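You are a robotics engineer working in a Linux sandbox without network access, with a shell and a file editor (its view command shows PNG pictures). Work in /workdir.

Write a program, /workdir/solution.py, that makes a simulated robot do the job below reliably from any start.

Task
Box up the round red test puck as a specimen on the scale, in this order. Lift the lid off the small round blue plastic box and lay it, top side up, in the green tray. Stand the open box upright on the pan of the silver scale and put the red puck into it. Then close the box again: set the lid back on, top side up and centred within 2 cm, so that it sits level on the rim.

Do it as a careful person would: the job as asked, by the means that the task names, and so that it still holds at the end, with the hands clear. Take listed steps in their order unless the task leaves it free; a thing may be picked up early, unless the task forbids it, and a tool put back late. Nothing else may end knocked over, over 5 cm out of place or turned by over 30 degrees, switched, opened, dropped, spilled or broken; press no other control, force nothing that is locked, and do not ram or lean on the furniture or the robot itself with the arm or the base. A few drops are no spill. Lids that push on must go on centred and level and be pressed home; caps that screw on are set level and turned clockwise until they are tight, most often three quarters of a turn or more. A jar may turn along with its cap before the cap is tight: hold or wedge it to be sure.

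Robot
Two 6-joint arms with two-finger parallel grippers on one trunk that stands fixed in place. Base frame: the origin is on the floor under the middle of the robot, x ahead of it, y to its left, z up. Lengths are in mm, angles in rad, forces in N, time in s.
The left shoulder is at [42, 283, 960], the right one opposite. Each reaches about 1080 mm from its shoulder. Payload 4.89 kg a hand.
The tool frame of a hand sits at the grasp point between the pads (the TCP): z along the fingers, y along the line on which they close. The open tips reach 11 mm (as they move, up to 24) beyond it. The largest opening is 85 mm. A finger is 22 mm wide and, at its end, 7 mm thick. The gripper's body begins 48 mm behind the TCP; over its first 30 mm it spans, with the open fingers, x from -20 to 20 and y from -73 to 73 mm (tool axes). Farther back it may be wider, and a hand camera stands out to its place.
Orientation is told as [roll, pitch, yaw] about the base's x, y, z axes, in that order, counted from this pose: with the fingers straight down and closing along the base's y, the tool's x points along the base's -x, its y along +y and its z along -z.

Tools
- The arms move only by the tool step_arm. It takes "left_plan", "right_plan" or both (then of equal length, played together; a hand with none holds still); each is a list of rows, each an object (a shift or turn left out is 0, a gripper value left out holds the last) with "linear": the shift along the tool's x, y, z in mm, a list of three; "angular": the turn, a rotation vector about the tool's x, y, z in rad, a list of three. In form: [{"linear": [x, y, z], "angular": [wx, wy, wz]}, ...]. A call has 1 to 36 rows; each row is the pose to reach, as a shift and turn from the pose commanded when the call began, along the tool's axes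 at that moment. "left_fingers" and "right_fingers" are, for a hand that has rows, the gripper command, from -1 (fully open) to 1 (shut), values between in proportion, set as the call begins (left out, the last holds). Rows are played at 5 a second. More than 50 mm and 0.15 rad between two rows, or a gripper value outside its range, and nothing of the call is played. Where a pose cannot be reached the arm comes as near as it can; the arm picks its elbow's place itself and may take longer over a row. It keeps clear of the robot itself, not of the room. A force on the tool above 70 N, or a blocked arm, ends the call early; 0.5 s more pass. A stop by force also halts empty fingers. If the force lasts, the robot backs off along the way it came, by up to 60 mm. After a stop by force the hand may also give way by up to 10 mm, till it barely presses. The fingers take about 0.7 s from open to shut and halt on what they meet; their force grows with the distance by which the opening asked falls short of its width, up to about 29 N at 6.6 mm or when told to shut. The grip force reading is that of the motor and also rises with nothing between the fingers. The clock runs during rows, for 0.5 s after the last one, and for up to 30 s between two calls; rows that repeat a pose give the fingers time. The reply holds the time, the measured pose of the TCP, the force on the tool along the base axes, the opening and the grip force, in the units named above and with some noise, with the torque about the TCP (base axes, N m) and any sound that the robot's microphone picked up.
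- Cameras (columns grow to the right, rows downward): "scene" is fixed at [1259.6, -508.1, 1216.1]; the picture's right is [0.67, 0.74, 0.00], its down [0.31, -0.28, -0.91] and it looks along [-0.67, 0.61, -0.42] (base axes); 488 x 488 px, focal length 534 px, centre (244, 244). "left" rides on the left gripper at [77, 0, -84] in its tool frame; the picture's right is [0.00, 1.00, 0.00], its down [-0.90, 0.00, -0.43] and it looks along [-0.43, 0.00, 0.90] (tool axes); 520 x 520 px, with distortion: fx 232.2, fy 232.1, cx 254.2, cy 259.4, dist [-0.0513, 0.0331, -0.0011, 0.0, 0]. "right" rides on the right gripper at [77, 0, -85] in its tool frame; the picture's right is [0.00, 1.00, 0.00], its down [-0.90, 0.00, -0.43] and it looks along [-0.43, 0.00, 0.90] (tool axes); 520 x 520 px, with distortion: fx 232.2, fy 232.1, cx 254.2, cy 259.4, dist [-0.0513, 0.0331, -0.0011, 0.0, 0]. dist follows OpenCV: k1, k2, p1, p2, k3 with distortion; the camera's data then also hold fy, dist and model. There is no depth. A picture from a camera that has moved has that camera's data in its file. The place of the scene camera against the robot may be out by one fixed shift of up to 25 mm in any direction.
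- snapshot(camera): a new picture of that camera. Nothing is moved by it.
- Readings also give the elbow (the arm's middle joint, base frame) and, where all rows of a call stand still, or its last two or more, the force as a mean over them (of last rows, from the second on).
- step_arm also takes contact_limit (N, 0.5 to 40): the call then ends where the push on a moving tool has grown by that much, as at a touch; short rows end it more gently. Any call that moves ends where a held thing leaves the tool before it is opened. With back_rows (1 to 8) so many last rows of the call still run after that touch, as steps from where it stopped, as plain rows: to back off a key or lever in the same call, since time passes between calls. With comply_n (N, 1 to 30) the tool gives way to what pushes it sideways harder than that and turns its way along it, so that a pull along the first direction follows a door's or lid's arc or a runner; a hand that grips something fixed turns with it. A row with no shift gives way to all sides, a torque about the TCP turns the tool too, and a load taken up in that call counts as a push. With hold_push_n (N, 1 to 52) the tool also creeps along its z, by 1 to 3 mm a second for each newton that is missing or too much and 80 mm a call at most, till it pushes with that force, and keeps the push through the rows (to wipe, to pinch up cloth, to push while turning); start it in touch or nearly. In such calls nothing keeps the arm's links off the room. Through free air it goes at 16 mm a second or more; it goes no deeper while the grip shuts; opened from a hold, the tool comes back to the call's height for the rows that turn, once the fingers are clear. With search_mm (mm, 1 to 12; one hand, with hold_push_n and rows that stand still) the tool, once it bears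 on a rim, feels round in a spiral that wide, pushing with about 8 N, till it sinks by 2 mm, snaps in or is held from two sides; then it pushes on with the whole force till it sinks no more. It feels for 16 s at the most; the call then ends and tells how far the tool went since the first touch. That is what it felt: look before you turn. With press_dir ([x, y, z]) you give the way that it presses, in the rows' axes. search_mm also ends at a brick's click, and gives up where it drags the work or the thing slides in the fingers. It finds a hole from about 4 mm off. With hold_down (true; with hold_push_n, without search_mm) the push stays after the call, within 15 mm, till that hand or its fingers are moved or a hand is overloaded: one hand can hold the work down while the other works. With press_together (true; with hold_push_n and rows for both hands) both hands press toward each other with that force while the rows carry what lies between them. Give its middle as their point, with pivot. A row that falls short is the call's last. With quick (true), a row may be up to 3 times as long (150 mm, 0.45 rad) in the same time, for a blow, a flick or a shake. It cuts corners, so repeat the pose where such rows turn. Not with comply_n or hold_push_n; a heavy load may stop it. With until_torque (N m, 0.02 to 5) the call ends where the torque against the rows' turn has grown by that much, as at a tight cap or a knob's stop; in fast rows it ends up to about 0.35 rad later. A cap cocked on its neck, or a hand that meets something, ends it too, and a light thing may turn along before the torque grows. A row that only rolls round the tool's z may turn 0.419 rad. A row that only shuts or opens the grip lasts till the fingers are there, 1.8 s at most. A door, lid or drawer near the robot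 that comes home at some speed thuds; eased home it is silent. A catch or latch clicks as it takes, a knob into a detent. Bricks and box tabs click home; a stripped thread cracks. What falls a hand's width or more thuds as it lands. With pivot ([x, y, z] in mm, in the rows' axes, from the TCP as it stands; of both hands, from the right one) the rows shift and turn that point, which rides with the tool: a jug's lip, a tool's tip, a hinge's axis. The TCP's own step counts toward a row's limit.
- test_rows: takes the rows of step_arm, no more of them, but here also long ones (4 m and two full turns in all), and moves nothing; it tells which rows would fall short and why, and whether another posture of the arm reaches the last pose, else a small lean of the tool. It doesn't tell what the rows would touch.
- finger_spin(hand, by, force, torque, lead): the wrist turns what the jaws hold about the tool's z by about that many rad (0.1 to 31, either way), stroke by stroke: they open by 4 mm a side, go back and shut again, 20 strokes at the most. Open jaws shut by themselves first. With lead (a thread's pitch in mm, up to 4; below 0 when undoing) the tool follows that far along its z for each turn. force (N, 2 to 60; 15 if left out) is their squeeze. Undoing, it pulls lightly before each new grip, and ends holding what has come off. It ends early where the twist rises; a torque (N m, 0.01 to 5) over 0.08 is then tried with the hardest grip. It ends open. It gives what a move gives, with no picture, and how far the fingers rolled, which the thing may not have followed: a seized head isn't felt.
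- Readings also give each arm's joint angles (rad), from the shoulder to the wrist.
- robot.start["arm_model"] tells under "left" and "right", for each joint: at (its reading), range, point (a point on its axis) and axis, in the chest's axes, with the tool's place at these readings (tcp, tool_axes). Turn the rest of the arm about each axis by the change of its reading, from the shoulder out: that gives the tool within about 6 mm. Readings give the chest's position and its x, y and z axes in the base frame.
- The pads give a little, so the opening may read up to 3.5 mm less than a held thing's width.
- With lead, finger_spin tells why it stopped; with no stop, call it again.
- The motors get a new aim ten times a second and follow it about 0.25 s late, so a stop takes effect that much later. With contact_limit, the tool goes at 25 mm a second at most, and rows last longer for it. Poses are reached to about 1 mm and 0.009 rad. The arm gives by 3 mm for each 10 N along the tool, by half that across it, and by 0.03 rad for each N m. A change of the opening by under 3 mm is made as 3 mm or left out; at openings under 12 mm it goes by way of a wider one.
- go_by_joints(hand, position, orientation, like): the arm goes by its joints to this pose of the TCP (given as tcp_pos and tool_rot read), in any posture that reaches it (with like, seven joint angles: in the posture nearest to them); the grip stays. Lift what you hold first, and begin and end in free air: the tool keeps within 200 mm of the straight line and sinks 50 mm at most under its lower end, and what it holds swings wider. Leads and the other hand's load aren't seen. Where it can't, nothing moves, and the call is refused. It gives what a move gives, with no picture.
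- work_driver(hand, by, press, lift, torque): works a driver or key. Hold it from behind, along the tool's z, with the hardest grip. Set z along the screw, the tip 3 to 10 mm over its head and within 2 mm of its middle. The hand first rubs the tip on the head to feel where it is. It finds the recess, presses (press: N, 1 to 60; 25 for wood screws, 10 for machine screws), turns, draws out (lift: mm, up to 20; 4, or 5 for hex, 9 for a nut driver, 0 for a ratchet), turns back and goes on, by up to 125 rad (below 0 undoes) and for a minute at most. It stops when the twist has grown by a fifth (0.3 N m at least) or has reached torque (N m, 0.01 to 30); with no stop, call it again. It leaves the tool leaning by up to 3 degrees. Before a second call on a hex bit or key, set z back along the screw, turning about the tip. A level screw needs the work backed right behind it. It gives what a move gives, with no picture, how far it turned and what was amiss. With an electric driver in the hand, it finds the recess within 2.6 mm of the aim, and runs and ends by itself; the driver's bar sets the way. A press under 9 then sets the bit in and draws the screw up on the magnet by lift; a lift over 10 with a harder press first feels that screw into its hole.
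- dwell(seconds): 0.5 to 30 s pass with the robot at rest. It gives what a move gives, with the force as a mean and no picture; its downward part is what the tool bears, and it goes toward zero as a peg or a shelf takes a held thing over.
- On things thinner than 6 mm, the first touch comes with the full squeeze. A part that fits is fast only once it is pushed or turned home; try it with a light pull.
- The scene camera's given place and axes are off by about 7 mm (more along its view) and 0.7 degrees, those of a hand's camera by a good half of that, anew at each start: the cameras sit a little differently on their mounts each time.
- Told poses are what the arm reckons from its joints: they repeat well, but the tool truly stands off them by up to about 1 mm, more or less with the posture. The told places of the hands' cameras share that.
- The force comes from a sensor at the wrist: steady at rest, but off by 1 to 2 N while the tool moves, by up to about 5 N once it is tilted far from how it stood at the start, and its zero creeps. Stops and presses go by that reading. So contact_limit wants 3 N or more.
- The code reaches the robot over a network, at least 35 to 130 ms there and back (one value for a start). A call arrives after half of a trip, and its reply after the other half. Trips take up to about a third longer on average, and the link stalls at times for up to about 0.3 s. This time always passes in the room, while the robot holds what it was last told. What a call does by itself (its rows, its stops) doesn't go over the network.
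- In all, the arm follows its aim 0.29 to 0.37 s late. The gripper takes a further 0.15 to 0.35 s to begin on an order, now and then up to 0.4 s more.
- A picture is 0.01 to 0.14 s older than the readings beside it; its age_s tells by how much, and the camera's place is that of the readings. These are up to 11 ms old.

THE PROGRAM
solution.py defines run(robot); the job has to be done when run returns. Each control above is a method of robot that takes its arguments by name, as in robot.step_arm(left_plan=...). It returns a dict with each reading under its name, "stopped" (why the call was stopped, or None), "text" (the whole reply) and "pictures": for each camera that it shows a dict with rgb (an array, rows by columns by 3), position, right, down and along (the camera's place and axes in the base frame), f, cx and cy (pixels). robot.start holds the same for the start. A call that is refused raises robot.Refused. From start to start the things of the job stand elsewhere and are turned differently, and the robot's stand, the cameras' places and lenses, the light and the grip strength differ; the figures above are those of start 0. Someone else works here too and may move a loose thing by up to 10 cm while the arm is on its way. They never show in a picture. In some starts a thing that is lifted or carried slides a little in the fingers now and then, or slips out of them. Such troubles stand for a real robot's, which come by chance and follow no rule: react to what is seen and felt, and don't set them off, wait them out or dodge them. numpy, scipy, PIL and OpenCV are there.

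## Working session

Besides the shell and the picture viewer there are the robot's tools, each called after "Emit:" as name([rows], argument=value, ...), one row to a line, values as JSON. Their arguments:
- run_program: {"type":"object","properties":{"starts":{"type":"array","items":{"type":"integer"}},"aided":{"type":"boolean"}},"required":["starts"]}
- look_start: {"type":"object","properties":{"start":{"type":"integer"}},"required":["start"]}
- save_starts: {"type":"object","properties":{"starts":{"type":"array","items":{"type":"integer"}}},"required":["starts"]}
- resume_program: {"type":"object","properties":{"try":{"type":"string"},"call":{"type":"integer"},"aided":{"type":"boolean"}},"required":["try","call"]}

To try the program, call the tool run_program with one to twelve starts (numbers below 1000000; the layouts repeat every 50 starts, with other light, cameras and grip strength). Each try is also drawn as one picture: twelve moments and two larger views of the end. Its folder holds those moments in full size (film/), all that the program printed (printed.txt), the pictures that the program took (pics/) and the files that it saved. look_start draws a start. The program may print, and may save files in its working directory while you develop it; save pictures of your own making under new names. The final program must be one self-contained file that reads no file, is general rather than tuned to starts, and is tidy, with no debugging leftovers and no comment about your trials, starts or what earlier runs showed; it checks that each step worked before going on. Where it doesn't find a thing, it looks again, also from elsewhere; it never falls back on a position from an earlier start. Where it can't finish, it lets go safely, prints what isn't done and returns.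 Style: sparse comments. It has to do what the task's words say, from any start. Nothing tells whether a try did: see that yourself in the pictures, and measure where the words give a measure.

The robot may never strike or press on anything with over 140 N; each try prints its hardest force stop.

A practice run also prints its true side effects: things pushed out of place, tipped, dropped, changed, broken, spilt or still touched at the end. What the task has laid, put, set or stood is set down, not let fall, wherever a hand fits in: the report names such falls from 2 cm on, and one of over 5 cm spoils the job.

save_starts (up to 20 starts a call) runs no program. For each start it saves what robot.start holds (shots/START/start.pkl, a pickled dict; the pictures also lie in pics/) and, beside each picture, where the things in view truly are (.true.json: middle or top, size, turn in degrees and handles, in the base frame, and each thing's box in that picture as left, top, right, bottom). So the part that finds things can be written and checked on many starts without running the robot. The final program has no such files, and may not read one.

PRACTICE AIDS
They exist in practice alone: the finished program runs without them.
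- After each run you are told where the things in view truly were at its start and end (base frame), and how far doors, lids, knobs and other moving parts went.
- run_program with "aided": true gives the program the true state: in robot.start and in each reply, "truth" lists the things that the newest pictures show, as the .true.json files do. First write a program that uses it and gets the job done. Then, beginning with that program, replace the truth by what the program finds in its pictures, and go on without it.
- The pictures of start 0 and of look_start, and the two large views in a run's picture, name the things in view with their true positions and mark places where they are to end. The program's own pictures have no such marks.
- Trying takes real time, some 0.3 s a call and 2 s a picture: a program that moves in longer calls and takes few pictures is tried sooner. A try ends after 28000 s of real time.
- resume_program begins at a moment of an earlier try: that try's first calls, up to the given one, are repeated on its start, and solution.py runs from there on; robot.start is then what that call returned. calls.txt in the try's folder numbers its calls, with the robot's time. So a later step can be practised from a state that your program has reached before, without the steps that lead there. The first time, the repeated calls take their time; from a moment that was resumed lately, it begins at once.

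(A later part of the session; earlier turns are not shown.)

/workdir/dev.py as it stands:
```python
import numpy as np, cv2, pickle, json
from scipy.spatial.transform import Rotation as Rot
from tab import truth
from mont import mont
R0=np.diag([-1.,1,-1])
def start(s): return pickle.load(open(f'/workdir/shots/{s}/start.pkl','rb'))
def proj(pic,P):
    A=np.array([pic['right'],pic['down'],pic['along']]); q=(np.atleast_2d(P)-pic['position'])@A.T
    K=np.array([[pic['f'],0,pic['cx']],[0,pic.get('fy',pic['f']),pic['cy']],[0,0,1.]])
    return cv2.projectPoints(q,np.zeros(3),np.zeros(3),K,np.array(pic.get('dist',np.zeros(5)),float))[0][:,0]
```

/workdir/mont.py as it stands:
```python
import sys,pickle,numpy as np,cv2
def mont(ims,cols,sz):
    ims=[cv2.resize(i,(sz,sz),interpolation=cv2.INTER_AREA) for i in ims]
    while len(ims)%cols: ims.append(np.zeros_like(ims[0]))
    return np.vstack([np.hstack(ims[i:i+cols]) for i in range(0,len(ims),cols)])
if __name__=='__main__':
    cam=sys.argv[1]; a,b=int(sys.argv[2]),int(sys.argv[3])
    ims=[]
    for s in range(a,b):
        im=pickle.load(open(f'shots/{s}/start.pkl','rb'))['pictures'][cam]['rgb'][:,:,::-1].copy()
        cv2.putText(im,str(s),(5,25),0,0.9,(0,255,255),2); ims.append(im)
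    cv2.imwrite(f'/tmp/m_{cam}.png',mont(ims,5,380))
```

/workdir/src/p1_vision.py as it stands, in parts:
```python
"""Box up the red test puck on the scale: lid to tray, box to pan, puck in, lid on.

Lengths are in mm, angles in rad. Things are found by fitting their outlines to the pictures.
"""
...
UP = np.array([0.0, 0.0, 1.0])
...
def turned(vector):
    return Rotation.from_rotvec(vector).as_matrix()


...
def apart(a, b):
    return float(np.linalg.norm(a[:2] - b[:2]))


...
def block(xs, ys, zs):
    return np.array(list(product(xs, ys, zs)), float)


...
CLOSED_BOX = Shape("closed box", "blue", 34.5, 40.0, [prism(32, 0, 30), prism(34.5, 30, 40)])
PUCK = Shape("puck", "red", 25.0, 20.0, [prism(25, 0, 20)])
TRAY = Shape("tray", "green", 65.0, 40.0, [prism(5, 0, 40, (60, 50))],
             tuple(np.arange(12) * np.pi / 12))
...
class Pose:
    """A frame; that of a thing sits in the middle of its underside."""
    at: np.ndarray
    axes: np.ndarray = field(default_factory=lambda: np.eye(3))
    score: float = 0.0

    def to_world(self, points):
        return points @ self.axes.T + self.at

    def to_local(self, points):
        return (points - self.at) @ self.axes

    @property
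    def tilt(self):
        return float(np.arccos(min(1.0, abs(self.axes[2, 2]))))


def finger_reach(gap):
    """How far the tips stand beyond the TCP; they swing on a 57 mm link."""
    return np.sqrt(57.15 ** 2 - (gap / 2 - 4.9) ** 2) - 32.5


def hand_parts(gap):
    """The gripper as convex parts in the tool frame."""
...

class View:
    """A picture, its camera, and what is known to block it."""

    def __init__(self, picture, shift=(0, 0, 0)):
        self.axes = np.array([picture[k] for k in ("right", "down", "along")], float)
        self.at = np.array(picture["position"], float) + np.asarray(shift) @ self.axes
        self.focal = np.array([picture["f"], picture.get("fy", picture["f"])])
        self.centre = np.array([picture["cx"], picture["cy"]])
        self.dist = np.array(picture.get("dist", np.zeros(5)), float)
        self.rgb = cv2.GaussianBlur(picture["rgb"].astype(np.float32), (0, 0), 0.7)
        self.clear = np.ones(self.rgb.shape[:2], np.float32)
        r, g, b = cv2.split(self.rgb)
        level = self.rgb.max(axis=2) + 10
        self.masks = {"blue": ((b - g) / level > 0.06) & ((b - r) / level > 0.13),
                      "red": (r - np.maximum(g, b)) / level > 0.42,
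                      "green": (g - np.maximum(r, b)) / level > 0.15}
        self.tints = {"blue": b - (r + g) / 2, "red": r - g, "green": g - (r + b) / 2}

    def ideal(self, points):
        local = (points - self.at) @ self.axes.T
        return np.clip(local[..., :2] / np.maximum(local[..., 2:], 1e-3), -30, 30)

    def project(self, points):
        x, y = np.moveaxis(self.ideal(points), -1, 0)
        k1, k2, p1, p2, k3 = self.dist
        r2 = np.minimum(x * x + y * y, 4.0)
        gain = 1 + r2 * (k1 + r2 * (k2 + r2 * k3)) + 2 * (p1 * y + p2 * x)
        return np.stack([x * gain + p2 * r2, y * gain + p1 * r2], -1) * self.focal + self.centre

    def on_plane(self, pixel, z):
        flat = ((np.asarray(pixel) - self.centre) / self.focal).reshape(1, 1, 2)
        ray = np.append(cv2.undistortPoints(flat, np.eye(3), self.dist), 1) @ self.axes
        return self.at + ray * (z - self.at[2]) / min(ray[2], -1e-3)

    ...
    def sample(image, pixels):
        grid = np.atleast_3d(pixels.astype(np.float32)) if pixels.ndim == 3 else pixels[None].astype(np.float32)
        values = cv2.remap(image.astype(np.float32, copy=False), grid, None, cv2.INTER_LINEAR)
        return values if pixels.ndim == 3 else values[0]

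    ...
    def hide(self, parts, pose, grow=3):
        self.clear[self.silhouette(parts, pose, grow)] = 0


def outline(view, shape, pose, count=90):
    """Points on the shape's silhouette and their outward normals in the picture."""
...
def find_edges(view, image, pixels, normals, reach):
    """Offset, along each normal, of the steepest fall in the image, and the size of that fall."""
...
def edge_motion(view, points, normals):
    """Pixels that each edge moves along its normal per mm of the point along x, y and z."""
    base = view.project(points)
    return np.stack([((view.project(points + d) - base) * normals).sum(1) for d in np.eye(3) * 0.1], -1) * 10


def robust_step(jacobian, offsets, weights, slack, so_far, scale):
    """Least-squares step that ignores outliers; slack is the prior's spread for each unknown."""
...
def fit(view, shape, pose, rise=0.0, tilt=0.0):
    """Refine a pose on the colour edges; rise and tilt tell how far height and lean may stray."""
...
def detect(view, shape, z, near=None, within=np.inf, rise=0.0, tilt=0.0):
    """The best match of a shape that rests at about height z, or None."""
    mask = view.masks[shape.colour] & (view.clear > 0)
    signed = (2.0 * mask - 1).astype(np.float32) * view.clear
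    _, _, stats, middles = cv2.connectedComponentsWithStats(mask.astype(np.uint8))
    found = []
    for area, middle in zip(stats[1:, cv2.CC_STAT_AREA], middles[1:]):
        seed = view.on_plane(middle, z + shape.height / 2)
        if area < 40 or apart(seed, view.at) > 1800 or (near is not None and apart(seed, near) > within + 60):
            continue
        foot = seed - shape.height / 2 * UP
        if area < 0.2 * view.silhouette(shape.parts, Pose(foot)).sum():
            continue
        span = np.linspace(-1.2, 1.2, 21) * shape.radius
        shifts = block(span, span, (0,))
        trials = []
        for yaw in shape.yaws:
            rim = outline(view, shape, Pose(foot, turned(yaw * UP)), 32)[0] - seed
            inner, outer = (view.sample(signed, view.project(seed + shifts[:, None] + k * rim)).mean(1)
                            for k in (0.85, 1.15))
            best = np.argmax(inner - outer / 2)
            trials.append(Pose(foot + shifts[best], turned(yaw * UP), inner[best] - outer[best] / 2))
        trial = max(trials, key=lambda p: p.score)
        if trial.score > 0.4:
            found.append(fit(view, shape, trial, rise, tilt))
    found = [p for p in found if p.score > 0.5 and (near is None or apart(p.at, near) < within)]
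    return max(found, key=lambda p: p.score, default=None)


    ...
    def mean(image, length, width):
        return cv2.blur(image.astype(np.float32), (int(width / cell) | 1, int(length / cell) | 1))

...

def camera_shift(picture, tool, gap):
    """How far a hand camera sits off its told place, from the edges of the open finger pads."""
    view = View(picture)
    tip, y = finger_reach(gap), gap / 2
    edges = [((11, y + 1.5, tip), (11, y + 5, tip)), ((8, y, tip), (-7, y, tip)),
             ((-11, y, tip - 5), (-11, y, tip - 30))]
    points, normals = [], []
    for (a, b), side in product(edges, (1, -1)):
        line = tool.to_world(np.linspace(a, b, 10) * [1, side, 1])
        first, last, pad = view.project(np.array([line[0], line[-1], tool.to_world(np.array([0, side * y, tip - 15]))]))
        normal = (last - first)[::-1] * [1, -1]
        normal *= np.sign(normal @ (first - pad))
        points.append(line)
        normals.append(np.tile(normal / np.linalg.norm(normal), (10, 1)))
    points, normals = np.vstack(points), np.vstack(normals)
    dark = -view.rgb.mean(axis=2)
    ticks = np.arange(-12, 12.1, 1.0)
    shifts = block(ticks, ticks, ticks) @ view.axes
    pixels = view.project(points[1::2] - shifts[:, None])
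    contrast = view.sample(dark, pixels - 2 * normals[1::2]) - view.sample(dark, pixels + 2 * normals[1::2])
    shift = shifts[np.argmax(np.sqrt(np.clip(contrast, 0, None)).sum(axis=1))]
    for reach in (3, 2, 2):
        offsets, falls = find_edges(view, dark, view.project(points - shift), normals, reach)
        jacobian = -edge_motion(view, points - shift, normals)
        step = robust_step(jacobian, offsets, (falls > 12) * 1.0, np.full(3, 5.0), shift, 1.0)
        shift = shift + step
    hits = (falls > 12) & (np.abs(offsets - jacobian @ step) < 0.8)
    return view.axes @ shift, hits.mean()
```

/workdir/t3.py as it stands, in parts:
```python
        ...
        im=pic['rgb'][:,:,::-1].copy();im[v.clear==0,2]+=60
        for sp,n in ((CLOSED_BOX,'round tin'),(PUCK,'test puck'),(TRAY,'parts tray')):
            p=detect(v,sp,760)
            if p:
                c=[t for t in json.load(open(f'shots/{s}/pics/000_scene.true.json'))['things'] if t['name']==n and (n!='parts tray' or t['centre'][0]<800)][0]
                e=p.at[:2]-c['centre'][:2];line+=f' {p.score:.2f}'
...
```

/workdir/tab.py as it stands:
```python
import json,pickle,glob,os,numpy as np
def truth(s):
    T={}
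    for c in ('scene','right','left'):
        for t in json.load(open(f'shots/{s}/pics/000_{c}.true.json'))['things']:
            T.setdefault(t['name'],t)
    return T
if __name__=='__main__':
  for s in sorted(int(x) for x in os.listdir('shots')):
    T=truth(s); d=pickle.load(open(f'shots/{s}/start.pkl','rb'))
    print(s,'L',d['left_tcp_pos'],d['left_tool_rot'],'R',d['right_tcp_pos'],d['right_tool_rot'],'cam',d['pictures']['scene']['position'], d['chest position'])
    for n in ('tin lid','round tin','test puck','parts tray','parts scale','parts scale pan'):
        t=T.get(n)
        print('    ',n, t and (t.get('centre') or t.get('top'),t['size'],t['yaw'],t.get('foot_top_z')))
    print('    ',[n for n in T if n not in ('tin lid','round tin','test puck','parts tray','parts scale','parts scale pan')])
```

```bash
cd /workdir; cat > t4.py <<'E'
from dev import *
import sys,glob; sys.path.insert(0,'src')
from p1_vision import *
from scipy.optimize import least_squares
def mk(pic,x):
    v=View(pic,x[:3]);v.axes=turned(x[3:6])@v.axes;return v
ims=[];CAL={}
for s in (1,8,18,14):
    D=pickle.load(open(glob.glob(f'runs/004_start{s}/**/cal.pkl',recursive=True)[0],'rb'))
    for h in ('left','right'):
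        d=[x for x in D if x[0]==h];c=np.array(d[0][3][0]['centre'])-[0,0,35.]
        obs=[]
        for _,pic,rd,_ in d:
            v=View(pic);p=detect(v,CLOSED_BOX,760,rise=30)
            pts,nr=outline(v,CLOSED_BOX,p);px=v.project(pts);off,f=find_edges(v,v.tints['blue'],px,nr,2)
            obs.append((v,pts-p.at,nr,px+off[:,None]*nr,v.at.copy(),v.axes.copy()))
        def res(x):
            r=[]
            for v,pts,nr,e,at,ax in obs:
                v.at=at+x[:3]@ax;v.axes=turned(x[3:6])@ax
                r.append(((v.project(pts+c+x[6:9])-e)*nr).sum(1)+x[9])
            return np.concatenate(r)
        r=least_squares(res,np.zeros(10),loss='soft_l1',f_scale=.5);x=r.x
        tool=lambda rd:Pose(np.array(rd[h+'_tcp_pos']),Rot.from_euler('xyz',rd[h+'_tool_rot']).as_matrix()@R0)
        F=np.array([np.append(*camera_shift(pic,tool(rd),rd[h+'_finger_gap'])) for _,pic,rd,_ in d])
        print(s,h,'shift',x[:3].round(1),'rot',np.degrees(x[3:6]).round(2),'dpos',x[6:9].round(1),'bias',x[9].round(2),'rms',np.std(r.fun).round(2),'finger',F.mean(0).round(1),F.std(0).round(1))
        CAL[s,h]=x
        _,pic,rd,_=d[1];v=mk(pic,x);t=tool(rd);k=6
        im=cv2.resize((255*(pic['rgb'][:,:,::-1]/255.)**.6).astype(np.uint8),None,fx=k,fy=k,interpolation=cv2.INTER_CUBIC)
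        for sg in (1,-1):
            P=np.array([[11,49.5,-10],[11,49.5,10.5],[11,42.5,10.5],[-11,42.5,10.5],[-11,42.5,-26]])*[1,sg,1]
            uv=v.project(t.to_world(P));cv2.polylines(im,[np.round((uv+.5)*k-.5).astype(np.int32)],False,(0,0,255),1)
        im=im[280*k:370*k];ims.append(np.hstack([im[:,125*k:200*k],im[:,320*k:395*k]]))
pickle.dump(CAL,open('calx.pkl','wb'))
cv2.imwrite('/tmp/a.png',np.vstack([np.hstack(ims[i:i+2]) for i in (0,2,4)]))
E
python3 t4.py
```

```text
1 left shift [-0.5  1.6 -3.3] rot [-0.12 -0.78  0.17] dpos [ 0.3  0.7 -0.2] bias -0.29 rms 0.49 finger [ 1.2 -0.6 -2.9  0.7] [0.6 0.6 0.9 0. ]
1 right shift [ 3.8  3.3 -4. ] rot [0.19 0.13 0.44] dpos [ 0.4 -0.3  0.4] bias -0.24 rms 0.4 finger [ 3.7  1.5 -3.6  0.6] [0.5 0.4 1.  0.1]
8 left shift [  2.5  -2.1 -11. ] rot [-0.44 -0.51  0.5 ] dpos [ 0.7 -0.3 -0.6] bias -0.07 rms 0.46 finger [  4.6  -4.2 -10.    0.6] [0.7 1.  0.7 0.1]
8 right shift [-2.6  0.1  0.7] rot [-0.17 -0.22  0.04] dpos [-0.2  0.8  0.9] bias -0.08 rms 0.38 finger [-1.9 -1.9  2.   0.6] [0.5 0.9 0.9 0.1]
18 left shift [-2.  -4.5  9.5] rot [-0.35  0.02 -0.3 ] dpos [ 1.  -0.2 -0.7] bias -0.26 rms 0.55 finger [-2.3 -7.   8.8  0.6] [0.6 0.5 1.1 0. ]
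18 right shift [-1.3  1.5 -3.4] rot [-0.15 -0.19 -0.26] dpos [0.3 0.8 0.3] bias -0.26 rms 0.54 finger [-1.4 -0.7 -2.1  0.5] [0.5 0.3 0.9 0.1]
14 left shift [ -2.4  -1.3 -10.2] rot [-0.32 -0.32  0.04] dpos [ 0.4 -0.2 -0.5] bias -0.33 rms 0.54 finger [ -1.4  -3.7 -10.    0.7] [0.8 0.5 1.1 0. ]
14 right shift [-1.2 -2.3 -7. ] rot [ 0.01 -0.18 -0.09] dpos [0.3 0.  1.2] bias -0.2 rms 0.55 finger [-1.  -4.3 -6.2  0.7] [0.5 0.3 1.  0. ]
```

View /tmp/a.png

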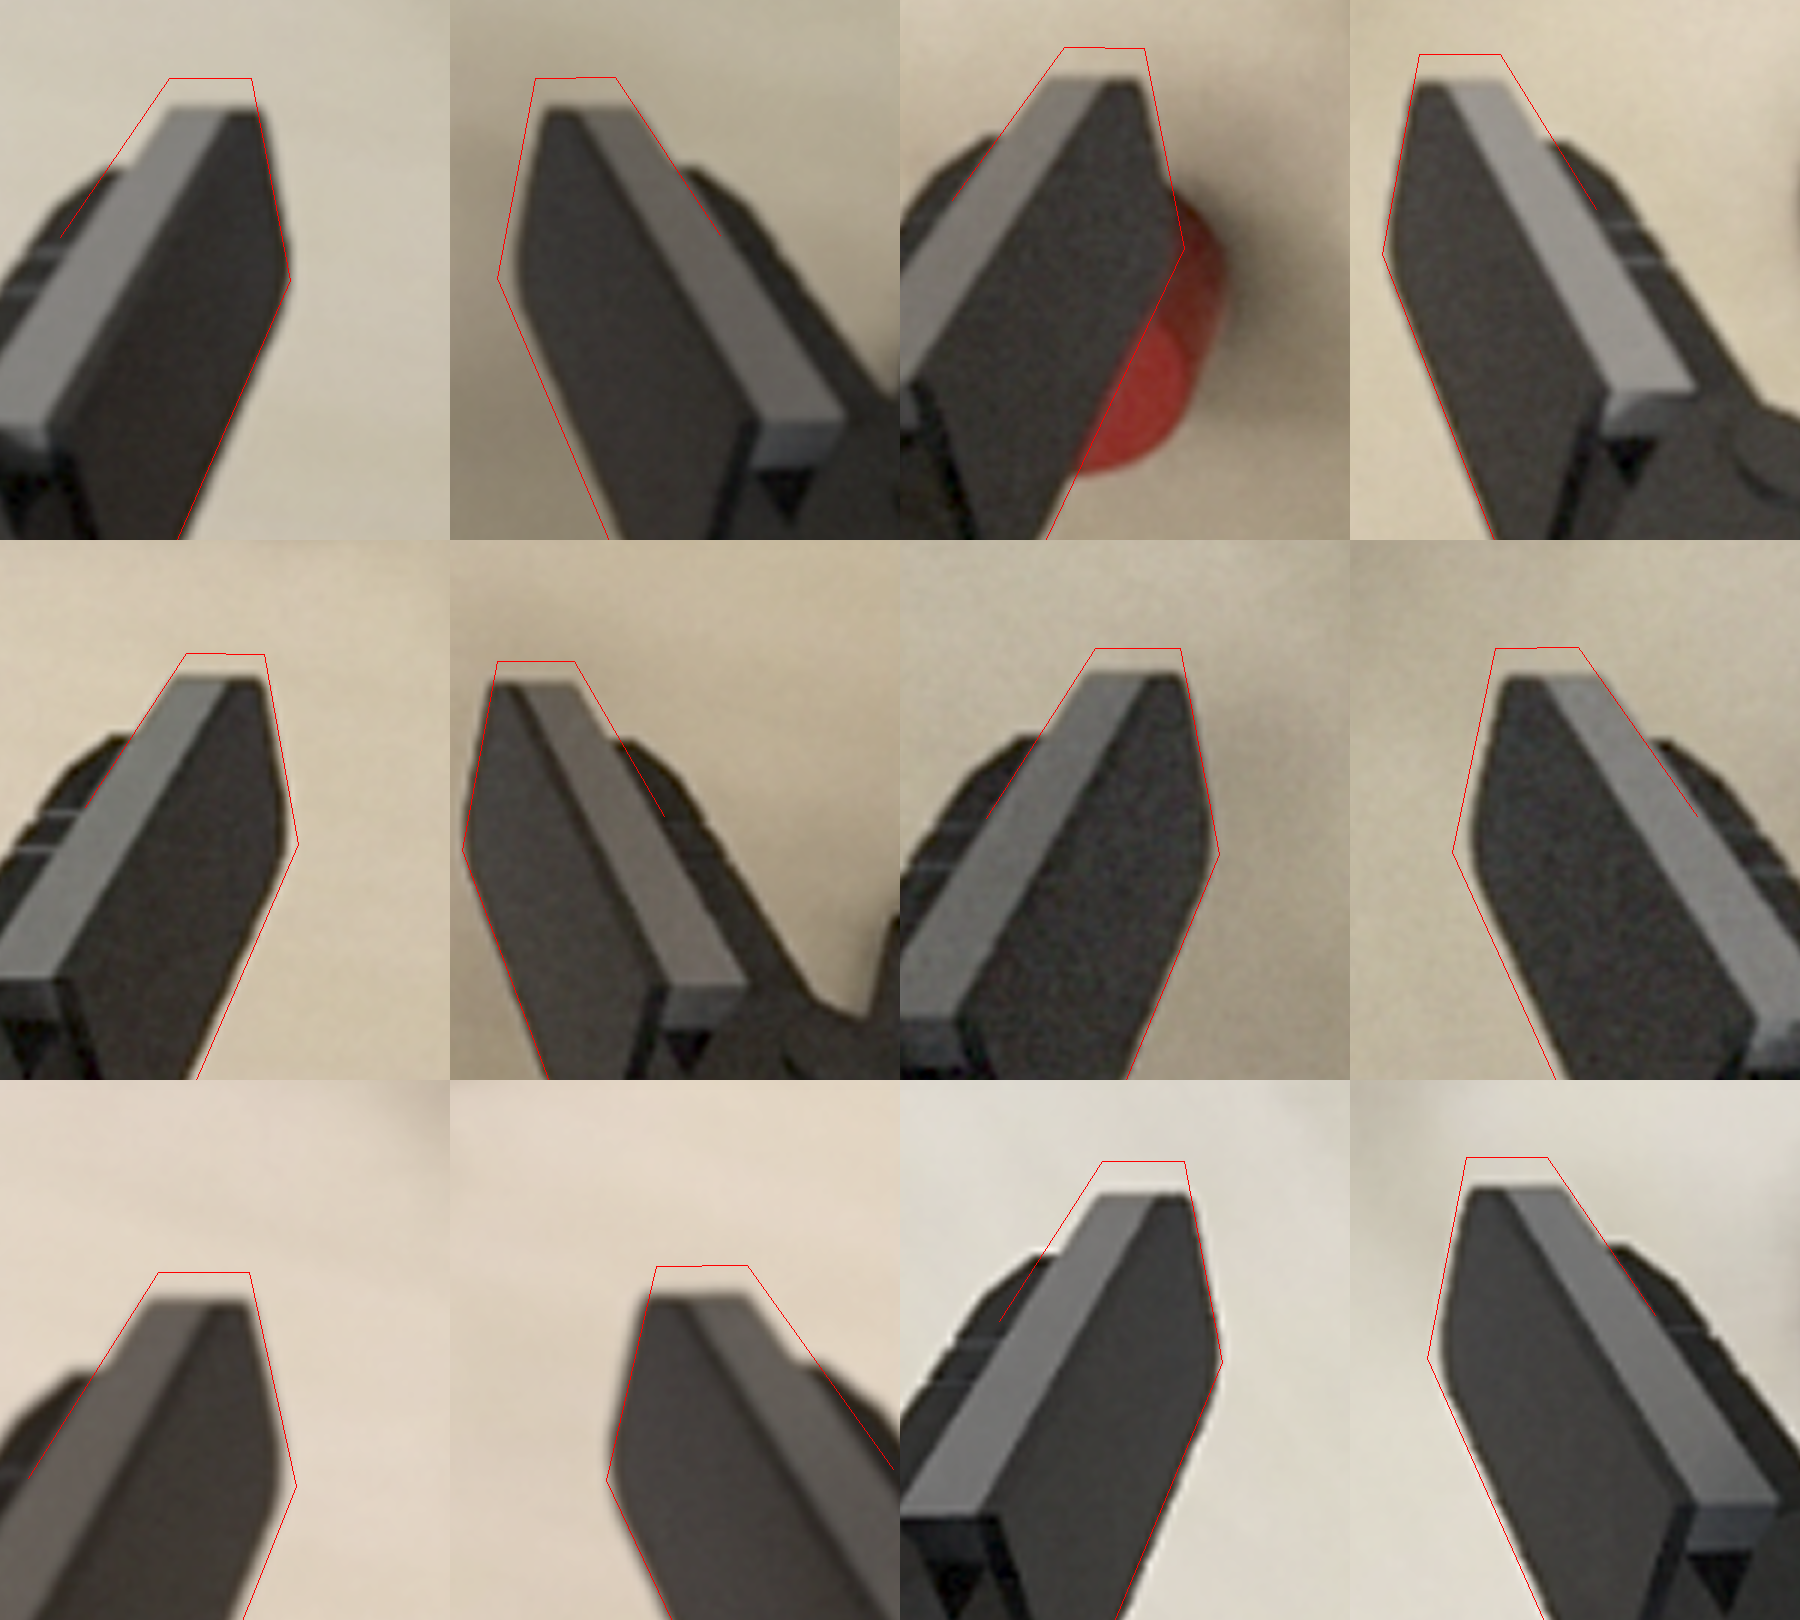

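```bash
cd /workdir; cat > t5.py <<'E'
from dev import *
import sys,glob; sys.path.insert(0,'src')
from p1_vision import *
from scipy.optimize import least_squares
CAL=pickle.load(open('calx.pkl','rb'))
tool=lambda rd,h:Pose(np.array(rd[h+'_tcp_pos']),Rot.from_euler('xyz',rd[h+'_tool_rot']).as_matrix()@R0)
RES=[]
for s in (1,8,18,14):
    D=pickle.load(open(glob.glob(f'runs/004_start{s}/**/cal.pkl',recursive=True)[0],'rb'))
    for h in ('left','right'):
        d=[x for x in D if x[0]==h];x=CAL[s,h]
        loc=np.array([np.append(tool(rd,h).to_local(pic['position']),np.degrees(Rot.from_matrix(np.array([pic['right'],pic['down'],pic['along']])@tool(rd,h).axes).as_rotvec())) for _,pic,rd,_ in d])
        print(s,h,loc.mean(0).round(2),loc.std(0).round(2))
        if s==1 and h=='left': print(loc.round(2))
        R=[]
        for _,pic,rd,_ in d:
            v=View(pic,x[:3]);v.axes=turned(x[3:6])@v.axes;t=tool(rd,h);y=rd[h+'_finger_gap']/2;tip=10.5;row=[]
            for (a,b) in [((8.5,y+1.5,tip),(8.5,y+5,tip)),((5,y,tip),(-5,y,tip)),((-11,y,tip-6),(-11,y,tip-28))]:
                for side in (1,-1):
                    line=t.to_world(np.linspace(a,b,10)*[1,side,1])
                    f,l,pad=v.project(np.array([line[0],line[-1],t.to_world(np.array([0,side*y,tip-15]))]))
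                    n=(l-f)[::-1]*[1,-1];n*=np.sign(n@(f-pad));n/=np.linalg.norm(n)
                    off,fall=find_edges(v,-v.rgb.mean(2),v.project(line),np.tile(n,(10,1)),5);row.append(np.median(off))
            R.append(row)
        R=np.array(R);RES.append(np.median(R,0));print('    ',np.median(R,0).round(2),R.std(0).round(2))
RES=np.array(RES);print(RES.mean(0).round(2),RES.reshape(-1,3,2).mean(2).mean(0).round(2),RES.reshape(-1,3,2).mean(2).std(0).round(2))
E
python3 t5.py
```

```text
1 left [ 76.85   0.25 -84.31  20.01  20.01 -88.48] [0.57 0.5  0.12 0.09 0.05 0.05]
[[ 76.89   0.76 -84.25  20.02  20.05 -88.45]
 [ 76.52   0.66 -84.35  20.09  19.97 -88.44]
 [ 75.91   0.25 -84.4   19.96  20.1  -88.49]
 [ 76.46  -0.62 -84.45  19.9   20.03 -88.37]
 [ 76.42  -0.57 -84.47  19.9   20.07 -88.52]
 [ 77.69   0.34 -84.3   20.03  19.94 -88.56]
 [ 77.7    0.12 -84.26  19.92  19.96 -88.5 ]
 [ 77.23   0.78 -84.18  20.15  19.97 -88.5 ]
 [ 76.8    0.5  -84.1   20.13  19.99 -88.48]]
     [-0.04  0.04 -0.8   0.67 -1.47  0.82] [1.   1.13 1.05 1.2  1.28 1.11]
1 right [ 7.688e+01  3.000e-02 -8.479e+01  2.001e+01  2.003e+01 -8.845e+01] [0.27 0.26 0.22 0.1  0.07 0.05]
     [-0.37 -0.98 -0.14 -0.3  -0.03  0.35] [0.56 0.71 0.45 0.39 0.62 0.53]
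8 left [ 76.27  -0.22 -83.43  19.97  19.99 -88.37] [0.58 0.42 0.19 0.04 0.05 0.04]
     [ 0.5   0.41  1.13 -0.42  0.06 -0.84] [0.61 1.18 1.74 1.13 0.9  0.84]
8 right [ 7.686e+01  5.000e-02 -8.478e+01  1.999e+01  2.000e+01 -8.838e+01] [0.37 0.32 0.14 0.02 0.04 0.03]
     [-0.59 -0.54 -1.13 -0.23 -0.6  -0.51] [0.77 0.86 0.61 0.75 0.69 0.8 ]
18 left [ 76.86  -0.19 -84.21  20.04  20.   -88.37] [0.46 0.49 0.15 0.1  0.09 0.04]
     [-0.05  0.13  1.47 -0.2  -0.13 -1.4 ] [0.93 0.79 0.8  0.92 1.03 1.09]
18 right [ 76.83   0.1  -84.72  20.    20.01 -88.36] [0.19 0.33 0.19 0.1  0.09 0.04]
     [-0.5  -0.69 -0.87  0.11 -0.67  0.63] [0.41 0.44 0.67 0.59 0.6  0.69]
14 left [ 7.659e+01  7.000e-02 -8.358e+01  2.000e+01  2.000e+01 -8.844e+01] [0.4  0.57 0.2  0.06 0.04 0.03]
     [ 0.29  0.84  0.54  0.7  -0.39 -0.27] [0.72 0.78 1.   1.06 1.11 1.01]
14 right [ 76.85  -0.13 -84.77  20.    20.   -88.43] [0.15 0.29 0.25 0.05 0.05 0.04]
     [-0.63 -0.45 -0.26 -0.81 -0.07 -0.85] [0.33 0.3  0.52 0.41 0.47 0.42]
[-0.17 -0.16 -0.01 -0.06 -0.41 -0.26] [-0.16 -0.03 -0.34] [0.47 0.48 0.27]
```

```bash
cd /workdir; python3 - <<'E'
p='src/p1_vision.py';s=open(p).read()
s=s.replace('''    def __init__(self, picture, shift=(0, 0, 0)):
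        self.axes = np.array([picture[k] for k in ("right", "down", "along")], float)
        self.at = np.array(picture["position"], float) + np.asarray(shift) @ self.axes
''','''    def __init__(self, picture, camera=None):
        self.camera = camera or told_camera(picture)
''')
s=s.replace('''class View:''','''def told_camera(picture):
    return Pose(np.array(picture["position"], float), np.array([picture[k] for k in ("right", "down", "along")]).T)


class View:''')
s=s.replace("local = (points - self.at) @ self.axes.T","local = self.camera.to_local(points)")
s=s.replace('''        ray = np.append(cv2.undistortPoints(flat, np.eye(3), self.dist), 1) @ self.axes
        return self.at + ray * (z - self.at[2]) / min(ray[2], -1e-3)''','''        ray = self.camera.axes @ np.append(cv2.undistortPoints(flat, np.eye(3), self.dist), 1)
        return self.camera.at + ray * (z - self.camera.at[2]) / min(ray[2], -1e-3)''')
s=s.replace("apart(seed, view.at)","apart(seed, view.camera.at)")
s=s.replace('''    @property
    def tilt(self):''','''    def carrying(self, other):
        return Pose(self.to_world(other.at), self.axes @ other.axes, other.score)

    def relative(self, other):
        return Pose(self.to_local(other.at), self.axes.T @ other.axes, other.score)

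    @property
    def tilt(self):''')
i=s.index('def camera_shift')
s=s[:i]+'''def fit_mount(picture, mount, gap):
    """A hand camera's true pose in the tool frame, from the edges of the open finger pads."""
    view = View(picture, mount)
    tip, y = finger_reach(gap), gap / 2
    edges = [((8.6, y + 1.5, tip), (8.6, y + 5, tip)), ((5, y, tip), (-5, y, tip)),
             ((-10.8, y, tip - 6), (-10.8, y, tip - 28))]
    points, normals = [], []
    for (a, b), side in product(edges, (1, -1)):
        line = np.linspace(a, b, 10) * [1, side, 1]
        first, last, pad = view.project(np.array([line[0], line[-1], [0, side * y, tip - 15]]))
        normal = (last - first)[::-1] * [1, -1] / np.linalg.norm(last - first)
        points.append(line)
        normals.append(np.tile(normal * np.sign(normal @ (first - pad)), (10, 1)))
    points, normals = np.vstack(points), np.vstack(normals)
    dark = -view.rgb.mean(axis=2)
    across, along = np.arange(-12, 12.1), np.arange(-20, 20.1, 2)
    shifts = block(across, across, along) @ mount.axes.T
    pixels, probes = view.project(points[1::2] - shifts[:, None]), 2 * normals[1::2]
    contrast = view.sample(dark, pixels - probes) - view.sample(dark, pixels + probes)
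    shift = shifts[np.argmax(np.sqrt(np.clip(contrast, 0, None)).sum(axis=1))]
    for reach in (3, 2, 2):
        offsets, falls = find_edges(view, dark, view.project(points - shift), normals, reach)
        jacobian = -edge_motion(view, points - shift, normals)
        step = robust_step(jacobian, offsets, (falls > 12) * 1.0, np.full(3, 6.0), shift, 1.0)
        shift = shift + step
    hits = (falls > 12) & (np.abs(offsets - jacobian @ step) < 0.8)
    return Pose(mount.at + shift, mount.axes, hits.mean())
'''
open(p,'w').write(s)
E
cat > t6.py <<'E'
from dev import *
import sys,glob; sys.path.insert(0,'src')
from p1_vision import *
tool=lambda rd,h:Pose(np.array(rd[h+'_tcp_pos']),Rot.from_euler('xyz',rd[h+'_tool_rot']).as_matrix()@R0)
ims=[]
def crop(v,pic,sp,p):
    px=v.project(outline(v,sp,p)[0]);c=px.mean(0);r=np.abs(px-c).max()*1.2;k=200/r
    M=np.array([[k,0,200-k*c[0]],[0,k,200-k*c[1]]]);im=cv2.warpAffine((255*(pic['rgb'][:,:,::-1]/255.)**.7).astype(np.uint8),M,(400,400),flags=cv2.INTER_CUBIC)
    for u in px: cv2.circle(im,tuple((k*(u-c)+200).round().astype(int).tolist()),1,(0,255,255),-1)
    cv2.putText(im,'%.2f'%p.score,(5,20),0,.7,(255,255,255),2)
    return im
for s in (1,8,18,14):
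    D=pickle.load(open(glob.glob(f'runs/004_start{s}/**/cal.pkl',recursive=True)[0],'rb'));d0=start(s);T=truth(s)
    for h in ('left','right'):
        d=[x for x in D if x[0]==h];m0=tool(d0,h).relative(told_camera(d0['pictures'][h]))
        ms=[fit_mount(pic,m0,rd[h+'_finger_gap']) for _,pic,rd,_ in d];ms0=fit_mount(d0['pictures'][h],m0,85.1)
        A=np.array([np.append(m.at,m.score) for m in ms]);print(s,h,A.mean(0).round(2),A.std(0).round(2),'start',ms0.at.round(1),round(ms0.score,2))
        E=[];EP=[]
        for i,(_,pic,rd,_) in enumerate(d):
            t=tool(rd,h);v=View(pic,t.carrying(ms[0]));v.hide(hand_parts(85),t)
            p=detect(v,CLOSED_BOX,760,rise=20);E.append(np.append(p.at+[0,0,15]-T['round tin']['centre'],p.score))
            p=detect(v,PUCK,760)
            if p:
                EP.append(np.append(p.at[:2]-T['test puck']['centre'][:2],p.score))
                if s in(1,14) and i in (2,5): ims.append(crop(v,pic,PUCK,p))
            if s in(8,18) and i in (0,3):
                tr=[t for t in json.load(open(f'shots/{s}/pics/000_scene.true.json'))['things'] if t['name']=='parts tray' and t['centre'][0]<800][0]
                p=fit(v,TRAY,Pose(np.array(tr['centre'])-[0,0,20.],turned(np.radians(tr['yaw'])*UP)));ims.append(crop(v,pic,TRAY,p))
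        print('   box',np.mean(E,0).round(2),np.std(E,0).round(2),' puck',EP and (np.mean(EP,0).round(2),np.std(EP,0).round(2)))
cv2.imwrite('/tmp/a.png',mont(ims,4,400))
E
python3 t6.py
```

```text
1 left [ 76.89   1.4  -87.6    0.99] [0.03 0.03 0.05 0.01] start [ 76.8   1.4 -87.4] 0.98
   box [-0.11 -0.27 -1.3   0.92] [0.67 0.76 0.26 0.09]  puck (array([ 0.85, -2.47,  0.94]), array([1.63, 1.57, 0.07]))
1 right [ 75.61   3.8  -89.62   0.95] [0.08 0.02 0.07 0.06] start [ 75.6   3.8 -89.2] 0.73
   box [ 0.18  0.02 -0.86  0.93] [0.2  0.24 0.26 0.09]  puck (array([ 1.39, -1.73,  0.84]), array([0.3 , 0.75, 0.14]))
8 left [ 82.27   4.57 -90.88   0.86] [2.72 1.4  3.85 0.18] start [ 83.2   4.1 -91.9] 0.82
   box [ 0.77  0.11 -0.54  0.91] [0.78 0.87 0.28 0.1 ]  puck []
8 right [ 76.22  -1.93 -83.19   0.95] [0.03 0.02 0.07 0.09] start [ 76.1  -1.9 -82.9] 0.87
   box [ 0.38  0.44 -0.16  0.96] [0.42 0.34 0.19 0.05]  puck []
18 left [ 77.21  -2.36 -73.66   0.84] [0.09 0.05 0.06 0.05] start [ 77.1  -2.4 -73.6] 0.85
   box [ 1.14  0.14 -0.97  0.86] [0.78 0.71 0.41 0.11]  puck []
18 right [ 77.41  -1.23 -87.68   0.98] [0.04 0.01 0.03 0.03] start [ 77.5  -1.4 -88.2] 0.8
   box [ 0.29  0.26 -1.06  0.93] [0.46 0.59 0.55 0.08]  puck []
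14 left [ 82.91  -1.45 -92.39   0.96] [0.04 0.02 0.05 0.03] start [ 82.8  -1.4 -92.4] 0.98
   box [ 0.14 -0.97 -1.09  0.92] [0.75 0.82 0.48 0.11]  puck (array([-0.49, -2.43,  0.76]), array([1.12, 1.13, 0.12]))
14 right [ 81.69  -0.93 -89.51   0.99] [0.02 0.02 0.03 0.02] start [ 81.7  -0.9 -89.5] 0.95
   box [ 0.64  0.16 -0.14  0.85] [0.29 0.41 0.44 0.12]  puck (array([ 1.82, -2.65,  0.74]), array([1.63, 0.87, 0.1 ]))
```

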